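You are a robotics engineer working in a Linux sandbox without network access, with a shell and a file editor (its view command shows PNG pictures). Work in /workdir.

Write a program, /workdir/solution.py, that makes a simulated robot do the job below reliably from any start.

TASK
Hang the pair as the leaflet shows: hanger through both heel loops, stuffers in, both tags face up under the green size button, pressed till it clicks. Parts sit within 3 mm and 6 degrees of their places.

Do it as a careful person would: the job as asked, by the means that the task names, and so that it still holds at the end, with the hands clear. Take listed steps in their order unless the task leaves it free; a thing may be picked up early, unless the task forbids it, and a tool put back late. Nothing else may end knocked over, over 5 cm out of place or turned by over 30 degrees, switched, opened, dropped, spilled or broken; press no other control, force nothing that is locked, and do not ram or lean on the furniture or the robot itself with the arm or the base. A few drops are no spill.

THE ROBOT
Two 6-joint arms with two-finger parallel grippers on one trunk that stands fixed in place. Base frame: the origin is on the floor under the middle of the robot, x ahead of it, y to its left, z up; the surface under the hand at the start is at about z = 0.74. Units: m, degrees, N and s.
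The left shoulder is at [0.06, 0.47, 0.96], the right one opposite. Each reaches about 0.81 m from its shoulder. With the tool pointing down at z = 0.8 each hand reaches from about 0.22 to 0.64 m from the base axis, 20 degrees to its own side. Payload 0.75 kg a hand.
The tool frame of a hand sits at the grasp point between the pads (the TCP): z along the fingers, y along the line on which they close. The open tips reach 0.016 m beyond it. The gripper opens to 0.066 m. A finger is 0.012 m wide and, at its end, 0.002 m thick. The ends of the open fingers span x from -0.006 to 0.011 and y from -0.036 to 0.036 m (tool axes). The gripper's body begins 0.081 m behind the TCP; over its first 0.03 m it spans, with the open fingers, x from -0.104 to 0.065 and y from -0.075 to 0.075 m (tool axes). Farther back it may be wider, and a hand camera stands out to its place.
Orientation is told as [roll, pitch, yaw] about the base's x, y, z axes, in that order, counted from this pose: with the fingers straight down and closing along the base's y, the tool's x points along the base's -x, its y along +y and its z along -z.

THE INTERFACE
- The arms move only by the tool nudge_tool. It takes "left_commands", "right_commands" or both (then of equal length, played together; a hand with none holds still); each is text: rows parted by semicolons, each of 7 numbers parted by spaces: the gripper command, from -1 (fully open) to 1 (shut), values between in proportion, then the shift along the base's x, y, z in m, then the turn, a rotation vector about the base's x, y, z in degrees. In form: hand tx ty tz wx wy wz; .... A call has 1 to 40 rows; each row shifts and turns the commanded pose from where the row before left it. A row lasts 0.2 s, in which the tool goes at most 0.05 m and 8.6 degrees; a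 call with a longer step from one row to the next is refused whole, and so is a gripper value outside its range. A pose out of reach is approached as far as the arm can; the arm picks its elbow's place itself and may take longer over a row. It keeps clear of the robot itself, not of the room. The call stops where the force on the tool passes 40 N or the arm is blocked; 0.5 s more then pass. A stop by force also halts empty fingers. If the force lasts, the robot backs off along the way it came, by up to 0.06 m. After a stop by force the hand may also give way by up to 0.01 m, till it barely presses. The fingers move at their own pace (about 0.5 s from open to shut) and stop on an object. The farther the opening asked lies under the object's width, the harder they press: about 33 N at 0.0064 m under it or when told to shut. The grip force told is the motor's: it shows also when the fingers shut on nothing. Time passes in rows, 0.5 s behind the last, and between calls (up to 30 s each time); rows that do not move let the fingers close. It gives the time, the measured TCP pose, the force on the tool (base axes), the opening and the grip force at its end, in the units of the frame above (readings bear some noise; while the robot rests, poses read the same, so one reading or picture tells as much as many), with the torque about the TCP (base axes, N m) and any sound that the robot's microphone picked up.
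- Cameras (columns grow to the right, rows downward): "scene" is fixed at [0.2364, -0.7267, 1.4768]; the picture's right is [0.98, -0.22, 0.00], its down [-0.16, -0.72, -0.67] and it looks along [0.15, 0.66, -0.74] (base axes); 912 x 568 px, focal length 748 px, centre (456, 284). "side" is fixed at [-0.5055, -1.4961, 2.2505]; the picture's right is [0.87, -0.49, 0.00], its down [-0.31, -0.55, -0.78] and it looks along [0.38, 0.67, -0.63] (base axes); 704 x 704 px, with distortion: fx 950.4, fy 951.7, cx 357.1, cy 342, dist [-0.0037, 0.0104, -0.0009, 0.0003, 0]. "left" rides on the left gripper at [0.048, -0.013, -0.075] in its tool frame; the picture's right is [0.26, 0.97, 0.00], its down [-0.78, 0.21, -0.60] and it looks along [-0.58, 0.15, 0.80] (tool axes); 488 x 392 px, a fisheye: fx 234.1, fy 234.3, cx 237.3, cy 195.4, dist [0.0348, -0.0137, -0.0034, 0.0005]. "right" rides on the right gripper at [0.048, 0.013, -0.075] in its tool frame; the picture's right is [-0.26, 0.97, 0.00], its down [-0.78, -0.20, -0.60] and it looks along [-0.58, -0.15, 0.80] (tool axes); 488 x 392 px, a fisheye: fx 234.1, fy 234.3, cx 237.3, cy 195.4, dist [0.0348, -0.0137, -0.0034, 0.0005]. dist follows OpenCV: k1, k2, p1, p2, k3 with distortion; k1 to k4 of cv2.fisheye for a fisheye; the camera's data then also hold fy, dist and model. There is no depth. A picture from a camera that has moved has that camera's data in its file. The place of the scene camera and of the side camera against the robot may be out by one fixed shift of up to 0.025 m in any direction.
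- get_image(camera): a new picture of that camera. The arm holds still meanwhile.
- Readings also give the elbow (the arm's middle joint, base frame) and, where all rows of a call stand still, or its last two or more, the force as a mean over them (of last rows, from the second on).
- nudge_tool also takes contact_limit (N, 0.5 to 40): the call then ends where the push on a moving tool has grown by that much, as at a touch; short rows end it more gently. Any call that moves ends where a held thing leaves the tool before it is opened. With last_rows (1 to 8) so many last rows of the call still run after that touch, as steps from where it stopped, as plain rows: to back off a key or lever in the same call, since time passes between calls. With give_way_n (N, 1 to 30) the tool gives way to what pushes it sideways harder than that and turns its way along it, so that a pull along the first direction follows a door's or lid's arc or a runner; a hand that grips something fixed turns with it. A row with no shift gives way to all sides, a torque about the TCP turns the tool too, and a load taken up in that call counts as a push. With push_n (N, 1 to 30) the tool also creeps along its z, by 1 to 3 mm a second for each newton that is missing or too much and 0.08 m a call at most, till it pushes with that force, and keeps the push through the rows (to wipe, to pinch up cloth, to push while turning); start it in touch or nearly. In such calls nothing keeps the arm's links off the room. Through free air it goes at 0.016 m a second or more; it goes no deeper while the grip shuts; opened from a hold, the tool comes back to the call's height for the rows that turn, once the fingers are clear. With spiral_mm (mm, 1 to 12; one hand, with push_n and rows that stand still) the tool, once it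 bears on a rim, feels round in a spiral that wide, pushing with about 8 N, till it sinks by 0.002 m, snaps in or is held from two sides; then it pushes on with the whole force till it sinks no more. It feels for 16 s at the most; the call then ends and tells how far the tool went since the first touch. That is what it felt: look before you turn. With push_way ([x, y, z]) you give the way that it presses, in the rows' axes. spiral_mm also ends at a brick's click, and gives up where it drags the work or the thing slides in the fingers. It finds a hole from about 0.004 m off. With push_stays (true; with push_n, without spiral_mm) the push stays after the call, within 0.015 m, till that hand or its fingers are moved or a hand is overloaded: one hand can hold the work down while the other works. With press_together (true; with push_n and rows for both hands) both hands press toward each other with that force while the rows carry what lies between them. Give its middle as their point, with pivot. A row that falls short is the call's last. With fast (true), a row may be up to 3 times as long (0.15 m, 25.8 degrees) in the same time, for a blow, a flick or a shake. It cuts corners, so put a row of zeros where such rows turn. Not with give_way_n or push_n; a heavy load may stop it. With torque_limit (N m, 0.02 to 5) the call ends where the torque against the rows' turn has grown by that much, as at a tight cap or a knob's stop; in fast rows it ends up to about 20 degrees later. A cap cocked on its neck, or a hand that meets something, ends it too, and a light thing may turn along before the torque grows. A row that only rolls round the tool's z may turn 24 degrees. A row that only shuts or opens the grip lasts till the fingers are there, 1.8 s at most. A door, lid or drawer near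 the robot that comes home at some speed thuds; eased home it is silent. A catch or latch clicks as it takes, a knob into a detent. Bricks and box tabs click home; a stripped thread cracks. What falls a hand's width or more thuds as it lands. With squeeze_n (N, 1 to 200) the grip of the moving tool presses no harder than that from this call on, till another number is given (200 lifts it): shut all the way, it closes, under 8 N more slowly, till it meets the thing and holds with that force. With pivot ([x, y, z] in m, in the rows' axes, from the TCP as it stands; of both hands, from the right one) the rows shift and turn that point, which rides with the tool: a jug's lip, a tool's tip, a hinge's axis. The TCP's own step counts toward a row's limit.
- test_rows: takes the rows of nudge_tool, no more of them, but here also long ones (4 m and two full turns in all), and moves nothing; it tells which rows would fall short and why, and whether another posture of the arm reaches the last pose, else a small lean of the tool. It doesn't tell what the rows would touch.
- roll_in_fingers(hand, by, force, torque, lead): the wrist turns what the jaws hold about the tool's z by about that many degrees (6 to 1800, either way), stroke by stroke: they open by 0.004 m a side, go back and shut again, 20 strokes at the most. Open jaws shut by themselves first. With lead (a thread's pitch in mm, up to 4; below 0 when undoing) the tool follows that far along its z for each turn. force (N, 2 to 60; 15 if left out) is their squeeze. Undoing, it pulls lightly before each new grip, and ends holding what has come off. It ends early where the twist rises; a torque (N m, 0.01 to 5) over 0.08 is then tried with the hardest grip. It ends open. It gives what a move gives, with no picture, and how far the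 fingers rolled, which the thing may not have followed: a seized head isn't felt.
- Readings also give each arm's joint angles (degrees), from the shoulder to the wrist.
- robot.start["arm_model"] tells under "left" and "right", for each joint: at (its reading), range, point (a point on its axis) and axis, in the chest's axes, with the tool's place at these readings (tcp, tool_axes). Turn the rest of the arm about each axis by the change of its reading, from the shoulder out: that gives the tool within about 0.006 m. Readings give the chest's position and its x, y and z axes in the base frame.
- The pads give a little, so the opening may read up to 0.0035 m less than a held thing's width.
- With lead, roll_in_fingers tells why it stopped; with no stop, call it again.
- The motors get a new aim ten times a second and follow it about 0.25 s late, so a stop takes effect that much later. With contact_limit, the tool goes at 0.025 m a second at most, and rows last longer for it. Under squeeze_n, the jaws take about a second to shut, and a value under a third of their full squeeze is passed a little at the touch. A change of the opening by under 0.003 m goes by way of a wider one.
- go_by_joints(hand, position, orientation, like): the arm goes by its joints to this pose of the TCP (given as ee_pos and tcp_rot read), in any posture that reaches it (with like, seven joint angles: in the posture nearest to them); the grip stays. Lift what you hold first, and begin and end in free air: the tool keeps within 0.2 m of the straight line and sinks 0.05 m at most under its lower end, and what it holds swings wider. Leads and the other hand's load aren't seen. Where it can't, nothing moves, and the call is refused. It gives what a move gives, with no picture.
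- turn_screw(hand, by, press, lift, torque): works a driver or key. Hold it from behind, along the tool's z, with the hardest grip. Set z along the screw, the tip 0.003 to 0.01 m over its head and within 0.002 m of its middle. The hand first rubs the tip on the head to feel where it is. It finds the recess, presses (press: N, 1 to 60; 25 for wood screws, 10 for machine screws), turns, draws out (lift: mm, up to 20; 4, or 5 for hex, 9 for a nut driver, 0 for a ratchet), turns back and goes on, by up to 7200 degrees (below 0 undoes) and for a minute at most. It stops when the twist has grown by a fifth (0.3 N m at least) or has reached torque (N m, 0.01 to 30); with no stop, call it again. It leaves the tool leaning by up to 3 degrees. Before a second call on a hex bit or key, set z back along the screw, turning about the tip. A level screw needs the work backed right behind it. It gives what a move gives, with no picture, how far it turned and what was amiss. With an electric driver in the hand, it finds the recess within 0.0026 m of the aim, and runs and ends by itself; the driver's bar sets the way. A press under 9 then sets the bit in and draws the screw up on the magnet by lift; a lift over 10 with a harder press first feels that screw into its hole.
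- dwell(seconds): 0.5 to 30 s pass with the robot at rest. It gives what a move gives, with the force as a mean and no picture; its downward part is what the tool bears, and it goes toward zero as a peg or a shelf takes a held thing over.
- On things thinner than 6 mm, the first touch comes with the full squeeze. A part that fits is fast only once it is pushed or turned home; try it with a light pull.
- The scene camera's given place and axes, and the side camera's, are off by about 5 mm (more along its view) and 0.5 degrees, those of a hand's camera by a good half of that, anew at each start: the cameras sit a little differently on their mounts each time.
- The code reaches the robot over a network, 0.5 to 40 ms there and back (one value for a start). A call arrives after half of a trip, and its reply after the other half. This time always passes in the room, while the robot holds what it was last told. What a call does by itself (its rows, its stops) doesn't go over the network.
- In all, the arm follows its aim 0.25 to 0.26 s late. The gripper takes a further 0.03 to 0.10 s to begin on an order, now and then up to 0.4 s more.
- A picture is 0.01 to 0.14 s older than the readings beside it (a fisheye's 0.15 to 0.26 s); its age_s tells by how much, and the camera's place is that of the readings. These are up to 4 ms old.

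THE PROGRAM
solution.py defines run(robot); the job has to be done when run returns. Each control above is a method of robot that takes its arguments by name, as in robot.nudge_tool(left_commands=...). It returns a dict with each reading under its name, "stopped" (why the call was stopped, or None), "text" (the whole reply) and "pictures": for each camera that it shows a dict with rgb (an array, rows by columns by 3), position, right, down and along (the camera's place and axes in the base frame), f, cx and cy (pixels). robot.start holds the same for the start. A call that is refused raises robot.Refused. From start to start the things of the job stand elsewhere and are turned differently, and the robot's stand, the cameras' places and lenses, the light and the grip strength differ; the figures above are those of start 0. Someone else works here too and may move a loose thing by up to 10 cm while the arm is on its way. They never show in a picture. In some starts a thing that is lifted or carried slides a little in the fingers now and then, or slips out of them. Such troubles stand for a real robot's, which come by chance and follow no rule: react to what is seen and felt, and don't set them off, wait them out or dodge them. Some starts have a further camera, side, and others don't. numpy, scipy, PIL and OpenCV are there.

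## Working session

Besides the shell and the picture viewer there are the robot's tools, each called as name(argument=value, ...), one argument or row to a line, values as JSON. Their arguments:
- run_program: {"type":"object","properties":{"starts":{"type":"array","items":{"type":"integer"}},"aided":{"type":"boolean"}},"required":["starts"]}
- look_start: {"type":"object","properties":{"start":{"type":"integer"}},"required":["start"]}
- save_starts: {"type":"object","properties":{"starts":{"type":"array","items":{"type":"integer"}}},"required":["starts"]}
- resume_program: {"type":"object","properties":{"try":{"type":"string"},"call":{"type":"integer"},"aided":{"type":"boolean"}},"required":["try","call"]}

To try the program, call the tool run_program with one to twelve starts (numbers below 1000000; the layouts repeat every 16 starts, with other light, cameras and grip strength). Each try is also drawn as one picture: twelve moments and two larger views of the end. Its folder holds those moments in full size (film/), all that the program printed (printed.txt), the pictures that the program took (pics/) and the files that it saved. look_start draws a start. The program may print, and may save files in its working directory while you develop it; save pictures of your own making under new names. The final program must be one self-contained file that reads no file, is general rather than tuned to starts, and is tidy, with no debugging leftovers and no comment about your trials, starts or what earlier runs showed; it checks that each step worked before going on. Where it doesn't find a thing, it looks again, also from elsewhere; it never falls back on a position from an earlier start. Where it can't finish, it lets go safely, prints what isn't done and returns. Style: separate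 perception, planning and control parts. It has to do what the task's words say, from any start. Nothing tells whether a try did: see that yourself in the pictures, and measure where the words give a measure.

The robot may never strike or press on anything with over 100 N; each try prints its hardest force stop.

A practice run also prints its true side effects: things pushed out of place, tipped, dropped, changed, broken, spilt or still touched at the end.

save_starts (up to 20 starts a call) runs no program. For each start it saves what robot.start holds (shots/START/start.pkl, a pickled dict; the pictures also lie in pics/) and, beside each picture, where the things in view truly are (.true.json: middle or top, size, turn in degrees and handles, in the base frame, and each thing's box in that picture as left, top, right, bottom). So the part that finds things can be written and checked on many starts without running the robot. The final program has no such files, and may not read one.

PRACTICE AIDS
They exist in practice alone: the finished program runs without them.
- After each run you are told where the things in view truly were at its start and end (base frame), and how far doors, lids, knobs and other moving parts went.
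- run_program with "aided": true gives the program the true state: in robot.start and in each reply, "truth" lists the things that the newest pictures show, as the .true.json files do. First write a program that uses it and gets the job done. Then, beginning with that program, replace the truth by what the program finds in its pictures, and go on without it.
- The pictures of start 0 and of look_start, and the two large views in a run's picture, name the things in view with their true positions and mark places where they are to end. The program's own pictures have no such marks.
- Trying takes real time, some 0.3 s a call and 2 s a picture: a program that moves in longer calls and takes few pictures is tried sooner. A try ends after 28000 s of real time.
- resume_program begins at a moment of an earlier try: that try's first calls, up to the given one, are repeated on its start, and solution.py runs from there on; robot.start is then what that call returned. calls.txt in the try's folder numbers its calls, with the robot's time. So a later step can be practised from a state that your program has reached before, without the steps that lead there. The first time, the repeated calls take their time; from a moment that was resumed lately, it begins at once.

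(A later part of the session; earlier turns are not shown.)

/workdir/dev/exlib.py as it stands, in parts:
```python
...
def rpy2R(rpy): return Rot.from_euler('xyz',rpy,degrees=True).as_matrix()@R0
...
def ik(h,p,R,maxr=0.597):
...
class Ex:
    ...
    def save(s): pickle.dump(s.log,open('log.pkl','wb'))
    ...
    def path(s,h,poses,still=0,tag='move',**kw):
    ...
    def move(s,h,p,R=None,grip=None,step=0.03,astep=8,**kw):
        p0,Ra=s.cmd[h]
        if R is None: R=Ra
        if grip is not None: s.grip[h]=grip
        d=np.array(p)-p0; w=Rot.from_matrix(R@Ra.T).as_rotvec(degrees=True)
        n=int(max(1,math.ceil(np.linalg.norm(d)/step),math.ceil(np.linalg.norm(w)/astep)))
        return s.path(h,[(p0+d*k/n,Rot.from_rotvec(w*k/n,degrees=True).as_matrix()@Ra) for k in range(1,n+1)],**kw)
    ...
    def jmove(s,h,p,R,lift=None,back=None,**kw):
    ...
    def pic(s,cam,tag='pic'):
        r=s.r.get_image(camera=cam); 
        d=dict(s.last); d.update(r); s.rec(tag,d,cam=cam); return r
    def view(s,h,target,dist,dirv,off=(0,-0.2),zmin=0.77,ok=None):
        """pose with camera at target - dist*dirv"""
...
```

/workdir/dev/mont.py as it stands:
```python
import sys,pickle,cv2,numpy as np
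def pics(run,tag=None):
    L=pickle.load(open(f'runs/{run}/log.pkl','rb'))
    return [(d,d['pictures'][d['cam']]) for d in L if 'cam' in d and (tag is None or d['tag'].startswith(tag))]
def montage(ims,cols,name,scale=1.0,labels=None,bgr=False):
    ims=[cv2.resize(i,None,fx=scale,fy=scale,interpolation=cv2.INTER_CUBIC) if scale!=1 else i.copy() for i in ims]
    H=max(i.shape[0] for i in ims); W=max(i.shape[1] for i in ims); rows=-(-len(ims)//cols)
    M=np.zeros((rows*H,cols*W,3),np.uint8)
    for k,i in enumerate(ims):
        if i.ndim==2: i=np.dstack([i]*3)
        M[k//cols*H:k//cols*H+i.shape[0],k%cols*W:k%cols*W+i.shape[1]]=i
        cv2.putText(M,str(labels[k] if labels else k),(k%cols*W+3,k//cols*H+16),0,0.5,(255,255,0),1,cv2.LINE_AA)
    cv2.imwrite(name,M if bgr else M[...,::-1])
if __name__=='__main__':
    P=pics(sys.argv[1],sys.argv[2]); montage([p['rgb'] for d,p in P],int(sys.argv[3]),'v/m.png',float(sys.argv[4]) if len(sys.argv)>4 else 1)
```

View /workdir/start0/pics/000_scene.png

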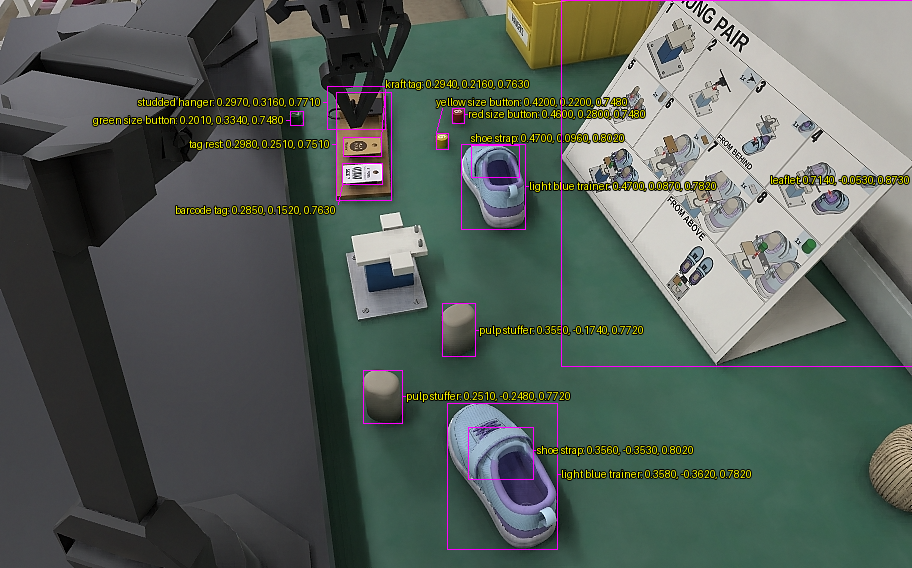

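```bash
cd /workdir && python -c "
import cv2
i=cv2.imread('v/leaf_rect.png'); print(i.shape); cv2.imwrite('v/a.png',cv2.resize(i,None,fx=0.4,fy=0.4,interpolation=cv2.INTER_AREA))"; cat dev/e3.py dev/e4.py
```

```text
(2665, 4100, 3)
def sph(az,el):
    az,el=math.radians(az),math.radians(el); return np.array([math.cos(el)*math.cos(az),math.cos(el)*math.sin(az),-math.sin(el)])
def run(robot):
    e=Ex(robot)
    def tour(h,t,views,tag,zmin,lift):
        for az,el,d in views:
            for dd in (0,0.02,0.04):
                if e.view(h,t,d+dd,sph(az,el),off=(0,-0.35),zmin=zmin) is not None:
                    e.look(h,t,d+dd,sph(az,el),tag=tag,off=(0,-0.35),zmin=zmin,lift=lift); break
    try:
        e.jmove('right',np.array([0.3,-0.5,1.05]),rpy2R([0,0,0]))
        tour('left',[0.297,0.316,0.77],[(0,90,.11),(0,60,.11),(-60,55,.11),(-120,55,.11),(180,55,.11),(90,55,.11),(-90,35,.12),(180,35,.12),(90,35,.12)],'hanger',0.795,0.86)
        tour('left',[0.29,0.184,0.763],[(0,90,.11),(0,60,.11),(-90,55,.11),(180,50,.11),(180,30,.13),(-90,30,.13)],'tags',0.795,0.86)
        tour('left',[0.201,0.334,0.75],[(180,70,.12)],'button',0.79,0.88)
        tour('left',[0.42,0.22,0.75],[(0,90,.11),(0,50,.11)],'button',0.775,0.88)
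        e.jmove('left',np.array([0.3,0.1,0.95]),rpy2R([0,0,0]))
        tour('left',[0.3,-0.065,0.80],[(0,90,.13),(-90,60,.13),(-45,45,.14),(-135,45,.14),(-90,30,.14)],'jig',0.84,0.9)
        e.jmove('left',np.array([0.3,0.45,1.05]),rpy2R([0,0,0]))
        tour('right',[0.3,-0.065,0.80],[(0,90,.13),(90,60,.13),(45,45,.14),(0,55,.14),(135,45,.14),(180,45,.14),(180,25,.14)],'jig',0.835,0.9)
    finally:
        e.save()
def sph(az,el):
    az,el=math.radians(az),math.radians(el); return np.array([math.cos(el)*math.cos(az),math.cos(el)*math.sin(az),-math.sin(el)])
def run(robot):
    e=Ex(robot); x=robot.start['left_ee_pos'][0]
    def tour(h,t,views,tag,zmin,lift,off=(0,-0.25)):
        for az,el,d in views:
            for dd in (0,0.02,0.04):
                if e.view(h,t,d+dd,sph(az,el),off=off,zmin=zmin) is not None:
                    e.look(h,t,d+dd,sph(az,el),tag=tag,off=off,zmin=zmin,lift=lift); break
    try:
        if abs(x-0.3221)<0.002:  # start 1: controller
            e.jmove('left',np.array([0.3,0.5,1.05]),rpy2R([0,0,0]))
            h='right'; p=np.array([0.37,-0.07,0.88]); R=rpy2R([0,0,30])
            e.jmove(h,p,R,still=1); e.pic(h,'c')
            for ax in (2,0,1):
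                k=0
                for sg,n in ((1,10),(-1,16),(1,6)):
                    for i in range(n):
                        p=p+np.eye(3)[ax]*0.0015*sg; e.move(h,p,R,tag='s%d'%ax); k+=1
                        if k%4==0: e.pic(h,'c')
            for ax in (2,0,1):
                for sg,n in ((1,4),(-1,8),(1,4)):
                    for i in range(n):
                        R=Rot.from_rotvec(np.eye(3)[ax]*sg*0.75,degrees=True).as_matrix()@R; e.move(h,p,R,tag='r%d'%ax)
                    e.pic(h,'c')
            q=ik(h,p,R); A=np.array([1,1,1,2,1.5,2.])
            for rep,(hold,amps) in enumerate(((1,(1,-.8,.6,-.4,.2,0)),(2,(1,-.7,.4,-.2,0)),(1,(-1.5,1.2,-.9,.6,-.3,0)),(1,(1,0)),(1,(-1,0)))):
                e.path(h,[fk(h,q+A*a) for a in amps for _ in range(hold)],tag='dither'); e.pic(h,'c')
            e.last=robot.dwell(seconds=5); e.rec('dwell',e.last,hand=h)
        elif abs(x-0.3455)<0.002: # start 4: shoe and stuffer
            e.jmove('left',np.array([0.3,0.5,1.05]),rpy2R([0,0,0]))
            tour('right',[0.34,-0.564,0.78],[(0,90,.19),(0,55,.19),(45,40,.19),(90,50,.19),(90,25,.2),(-45,40,.19),(-90,50,.19),(-90,25,.2),(-135,40,.19),(165,50,.19),(165,25,.19),(-15,25,.18),(135,40,.19)],'shoeA',0.84,0.9)
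            tour('right',[0.36,-0.485,0.81],[(0,90,.12),(165,45,.12),(165,20,.13),(-15,45,.12),(-15,20,.13),(-105,40,.12),(75,50,.12)],'heelA',0.845,0.9)
            tour('right',[0.42,-0.301,0.775],[(0,90,.14),(19,30,.15),(109,30,.15),(60,50,.14)],'stuffer',0.825,0.9)
            tour('right',[0.498,-0.072,0.78],[(60,90,.19),(60,55,.19),(0,45,.19),(110,45,.19),(60,25,.2),(-29,30,.19)],'shoeB',0.84,0.9)
        else: # start 6: leaflet
            e.jmove('left',np.array([0.3,0.5,1.05]),rpy2R([0,0,0]))
            Z=Rz(-13); c=np.array([0.67,-0.139,0.873]); n=Z@np.array([-0.81,0,0.59])
            ok=lambda P:((P-c)@n).min()>0.022
            e.grip['right']=1
            for u,v in ((-0.1,-0.105),(-0.1,-0.095),(0.1,-0.105),(-0.15,-0.01),(-0.05,-0.01),(0.05,-0.01),(-0.15,0.07),(0.15,-0.01)):
                t=c+Z@np.array([v*0.59,u,v*0.81])
                for off in ((0.0,-0.65),(0.55,-0.6),(-0.55,-0.6))[:3 if v<-0.05 else 1]:
                    done=False
                    for dist in (0.09,0.1,0.11,0.12,0.13,0.15):
                        for dv in (-n,-n+np.array([0,0,-0.35])):
                            if not done and e.view('right',t,dist,dv,off=off,zmin=0.775,ok=ok) is not None:
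                                e.look('right',t,dist,dv,tag='leaf',off=off,zmin=0.775,ok=ok); done=True; print(dist)
    finally:
        e.save()
```

View /workdir/v/a.png

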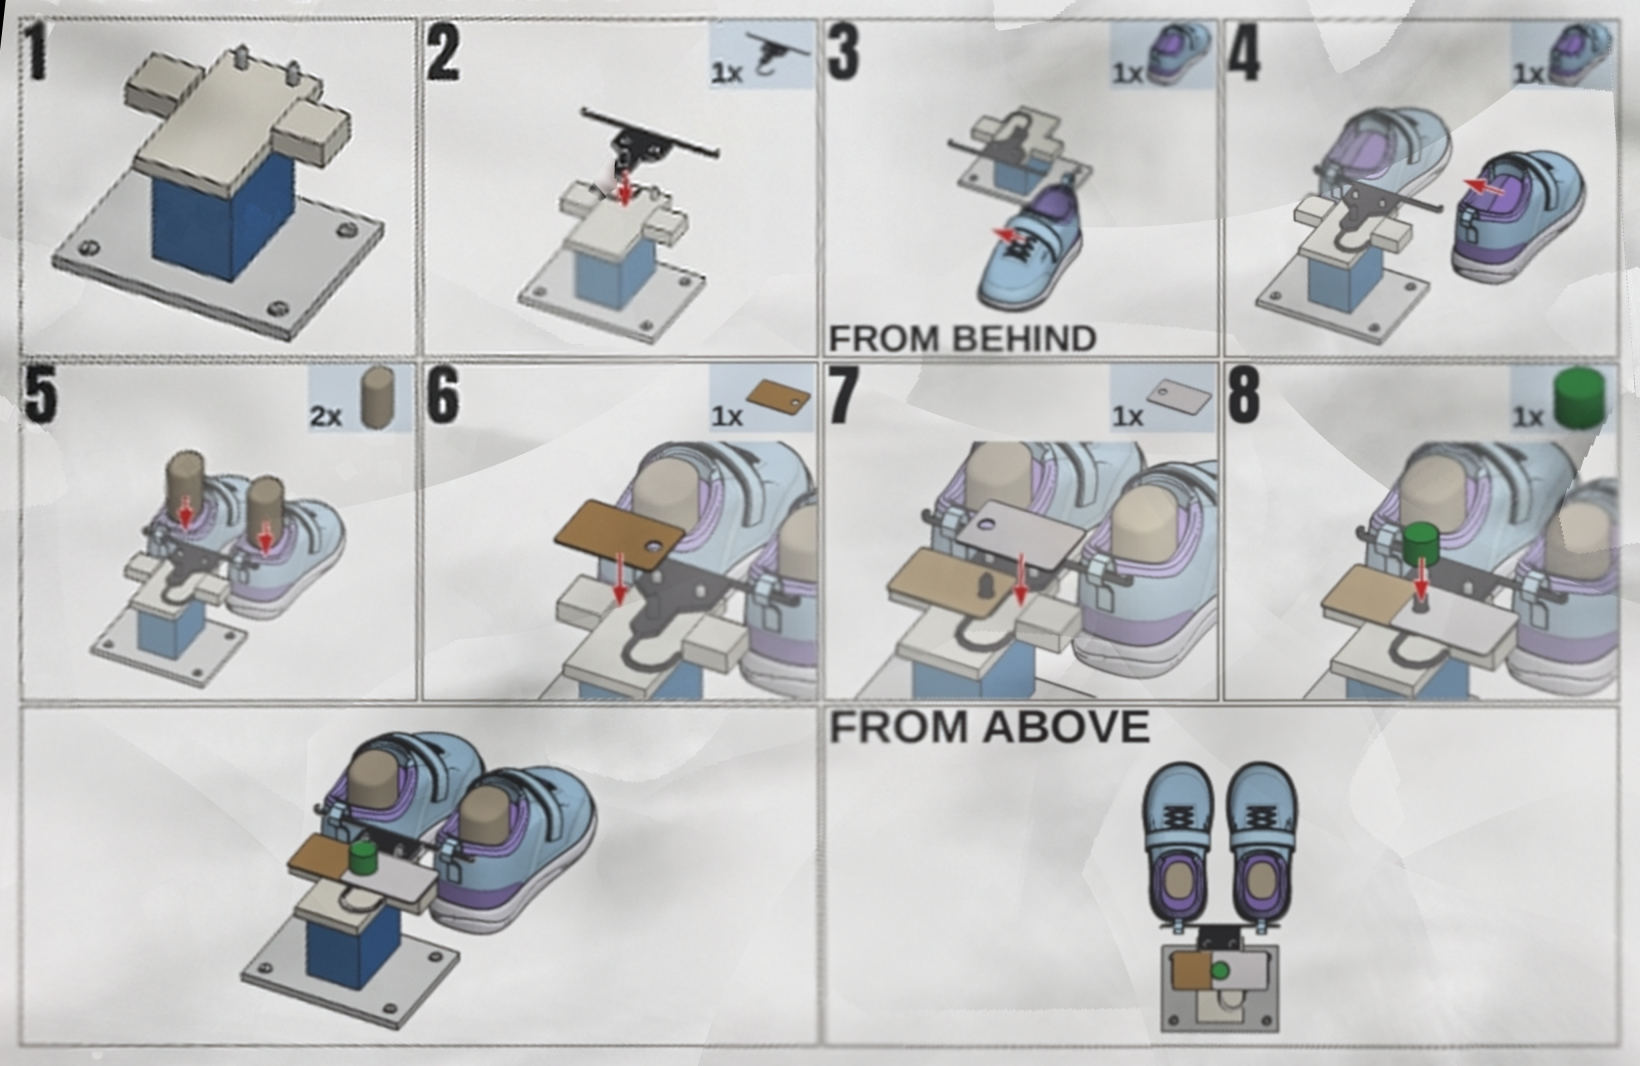

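```bash
cd /workdir && python dev/mont.py 005_start0 jig 4 && cp v/m.png v/m1.png && python dev/mont.py 005_start0 hanger 3 1.2
```

```text
(no output)
```

View /workdir/v/m1.png

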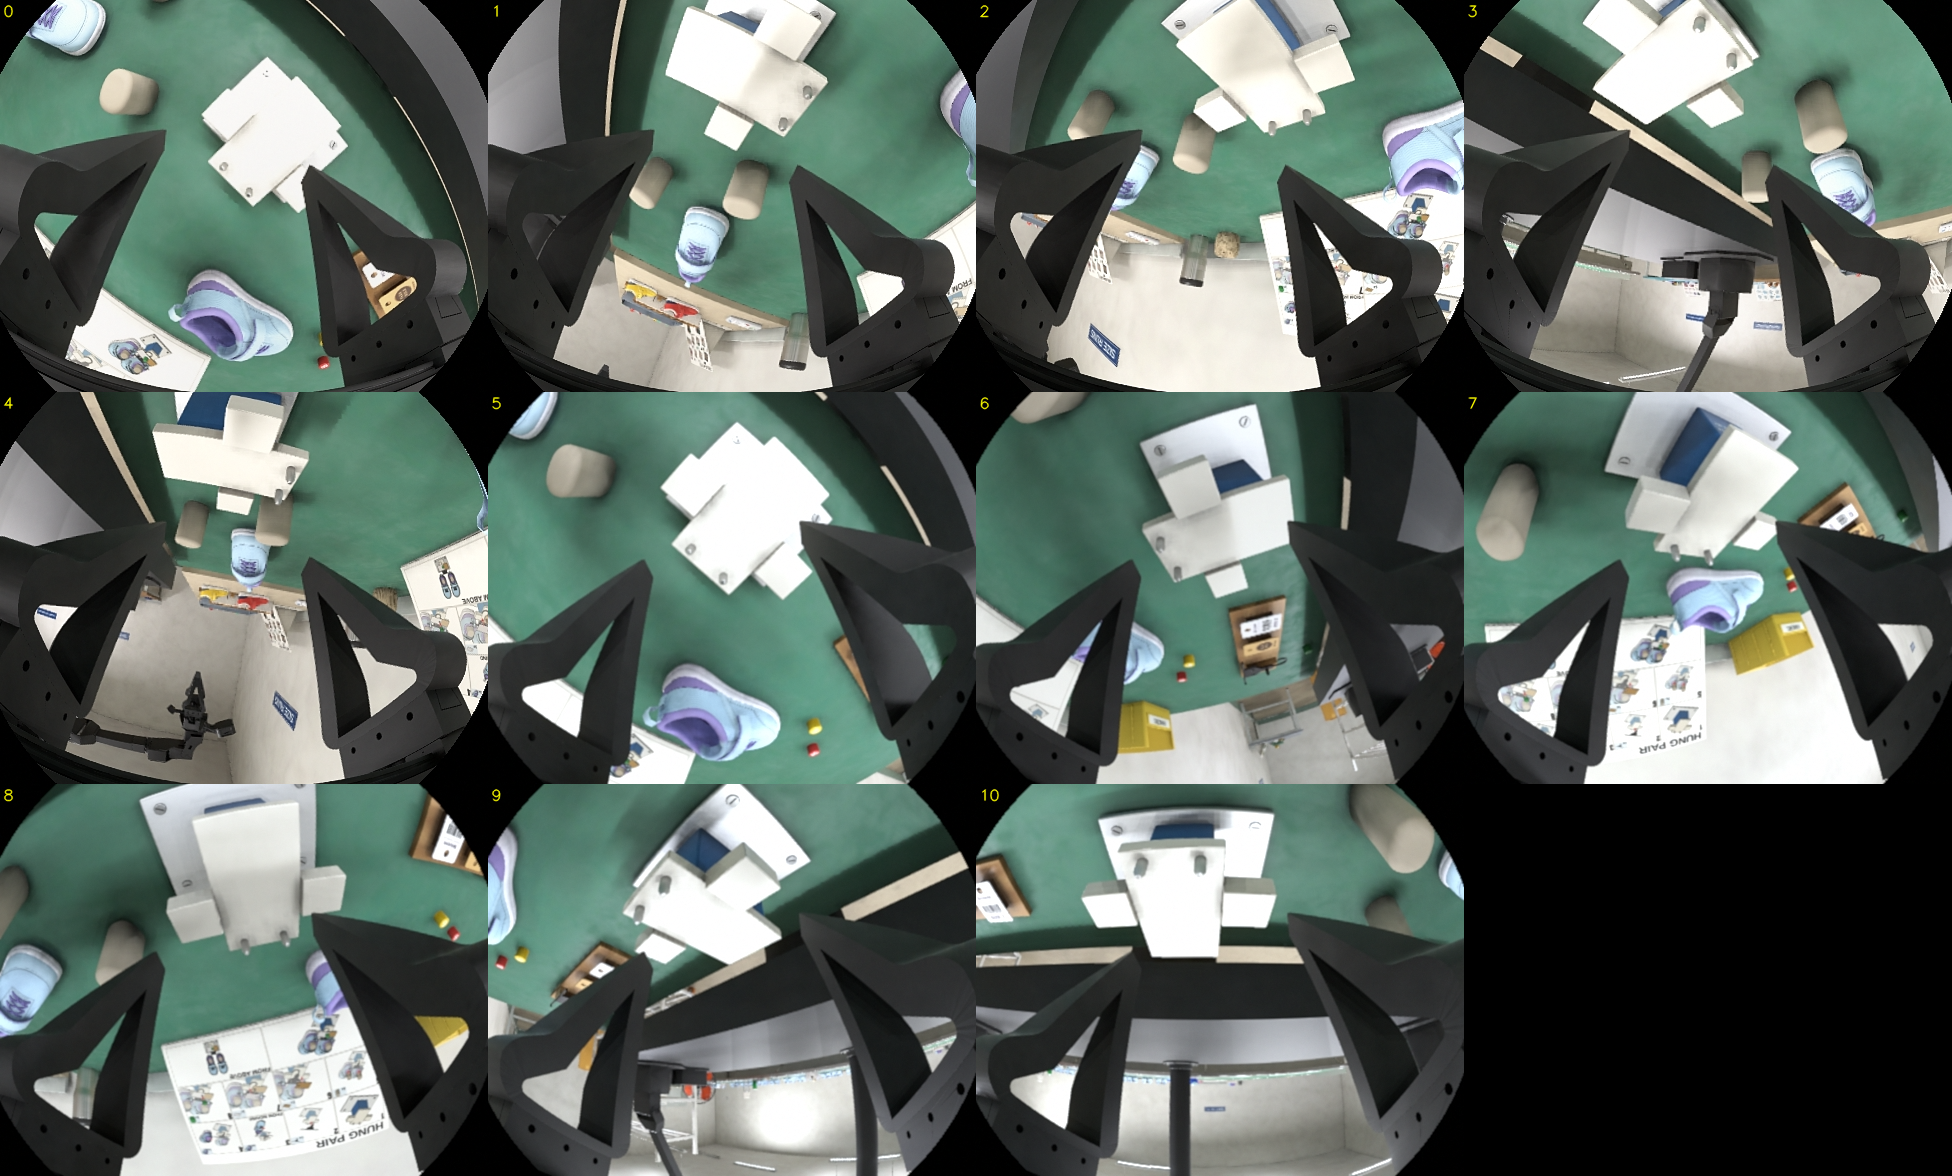

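View /workdir/v/m.png

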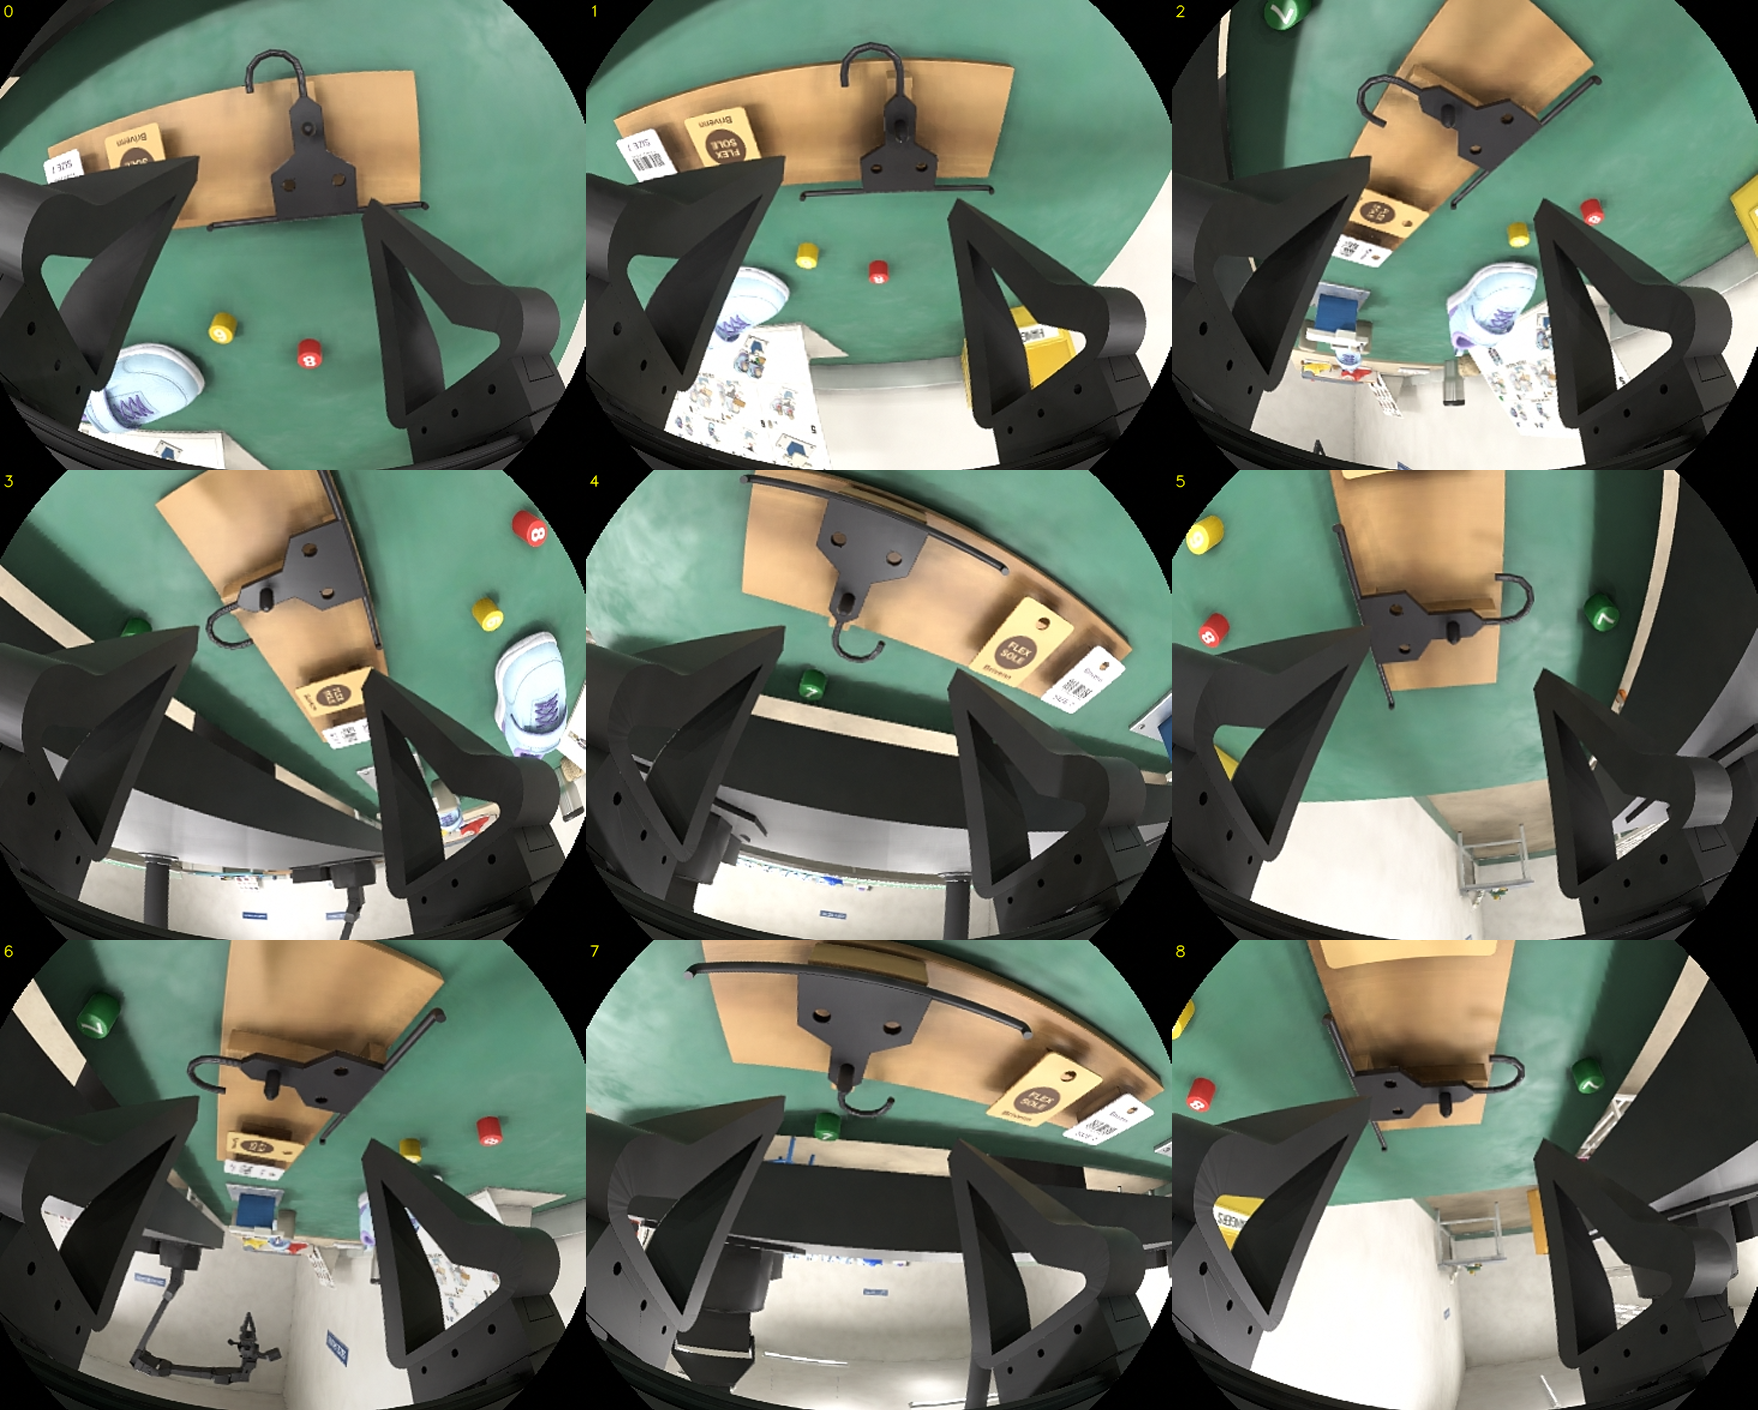

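```bash
cd /workdir && cat > /tmp/a.py <<'E'
import sys; sys.path.insert(0,'dev')
from mont import *
P=pics('006_start4','shoeA')+pics('006_start4','heelA')
montage([p['rgb'][:300,40:450] for d,p in P],4,'v/m1.png',1.2)
P=pics('006_start4','stuffer')+pics('006_start4','shoeB')+pics('005_start0','tags')[:4]+pics('005_start0','button')
montage([p['rgb'][:300,40:450] for d,p in P],4,'v/m2.png',1.2)
E
python /tmp/a.py
```

```text
(no output)
```

View /workdir/v/m1.png

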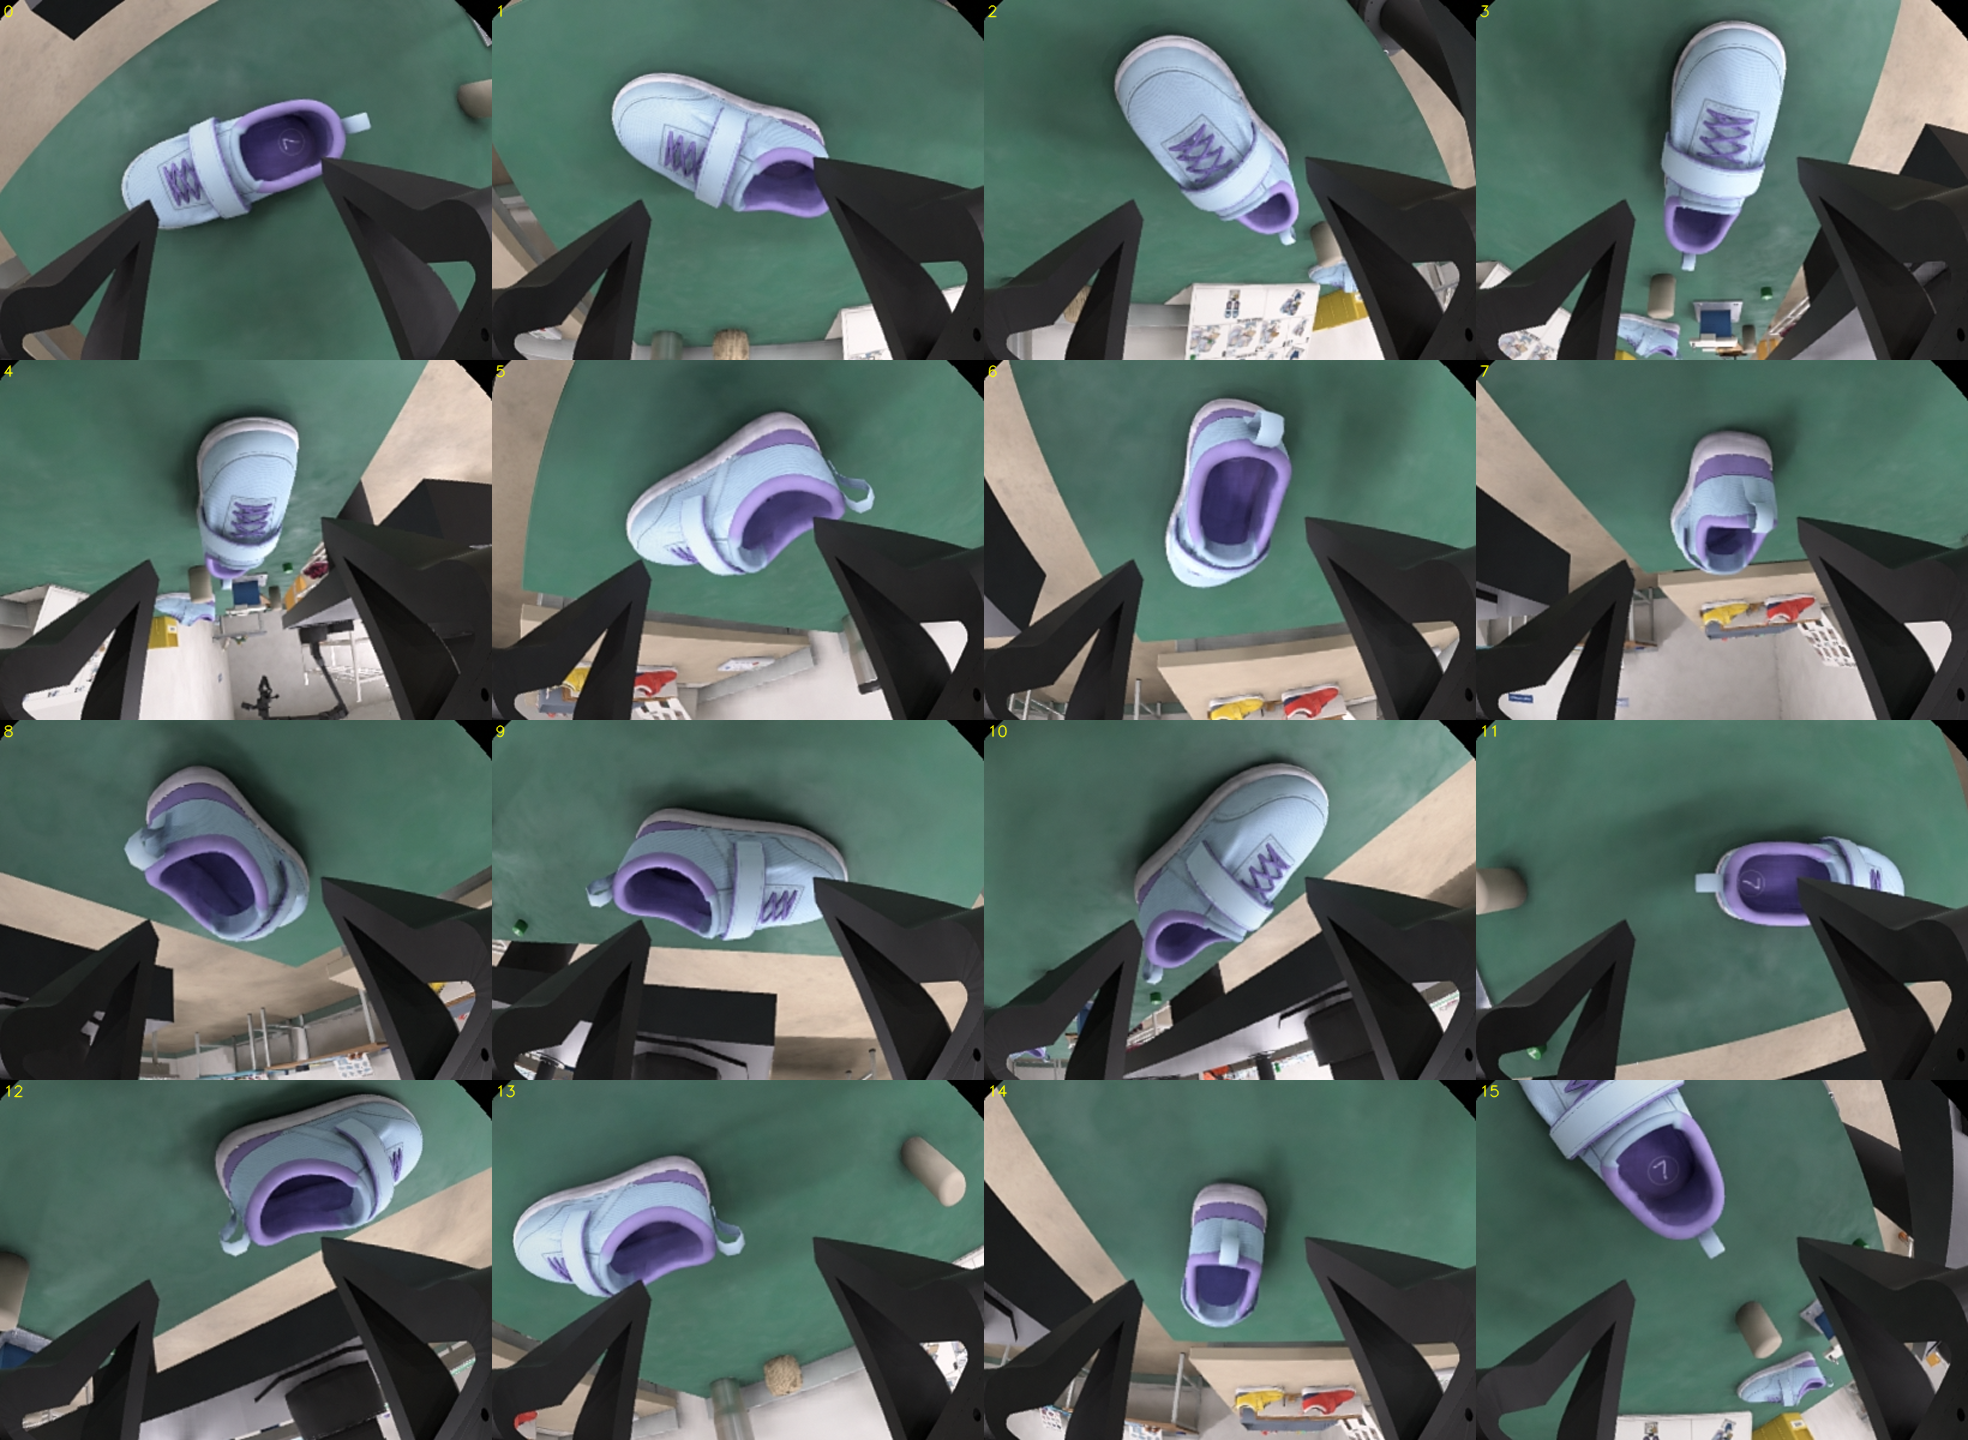

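View /workdir/v/m2.png

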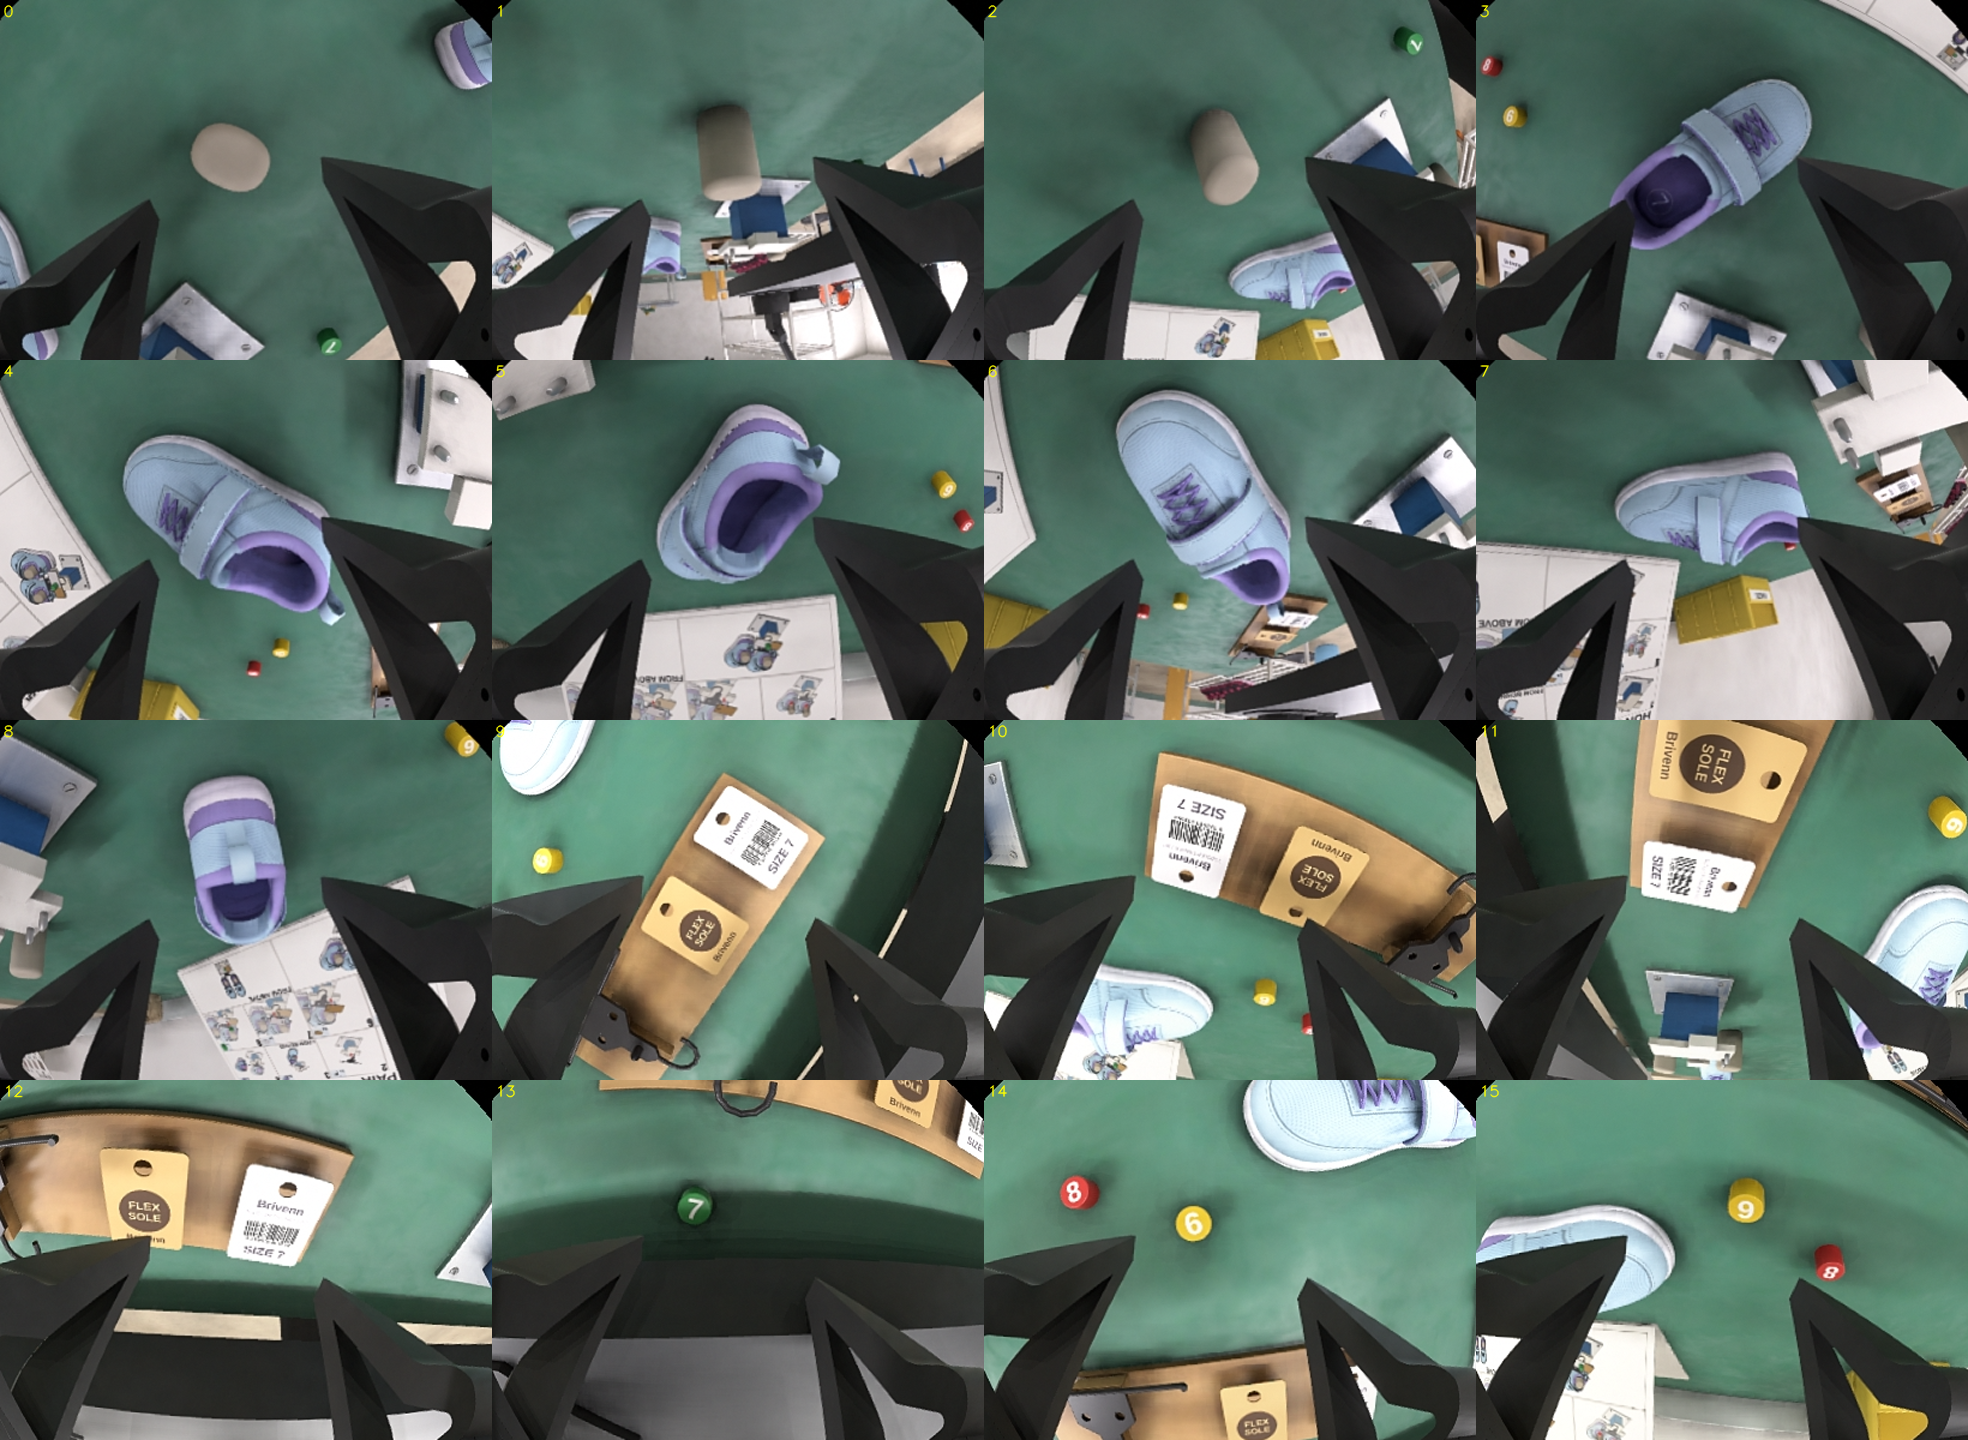

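```bash
cd /workdir && cat > dev/e5.py <<'E'
def run(robot):
    e=Ex(robot)
    try:
        e.jmove('right',np.array([0.33,-0.3,1.0]),rpy2R([0,0,0]))
        e.jmove('left',np.array([0.36,0.08,0.95]),rpy2R([0,-45,0]))
        for g in (-1,-0.5,0,0.4,0.75,1):
            e.move('left',e.cmd['left'][0],grip=g,still=4); e.pic('left','gap')
        e.jmove('right',np.array([0.36,-0.15,0.95]),rpy2R([0,-45,0]))
        for g in (-1,-0.5,0,0.4,0.75,1):
            e.move('right',e.cmd['right'][0],grip=g,still=4); e.pic('right','gap')
        e.grip['right']=-1; e.grip['left']=-0.3
        e.jmove('right',np.array([0.33,-0.3,1.0]),rpy2R([0,0,0]))
        p=np.array([0.33,0.08,0.95])
        e.jmove('left',p,rpy2R([0,0,0]))
        b=e.view('right',p+[0,0,0.03],0.17,[0.1,1,-0.15],off=(0,-0.3),zmin=0.85)
        e.jmove('right',b[1],b[2],still=1)
        for yaw in (0,45,90,-45,-90,-135,-180):
            if ik('left',p,rpy2R([0,0,yaw])) is None: print('no',yaw); continue
            e.jmove('left',p,rpy2R([0,0,yaw]),still=1); e.pic('right','other')
    finally:
        e.save()
E
cat dev/exlib.py dev/e5.py > solution.py
```

```text
(no output)
```

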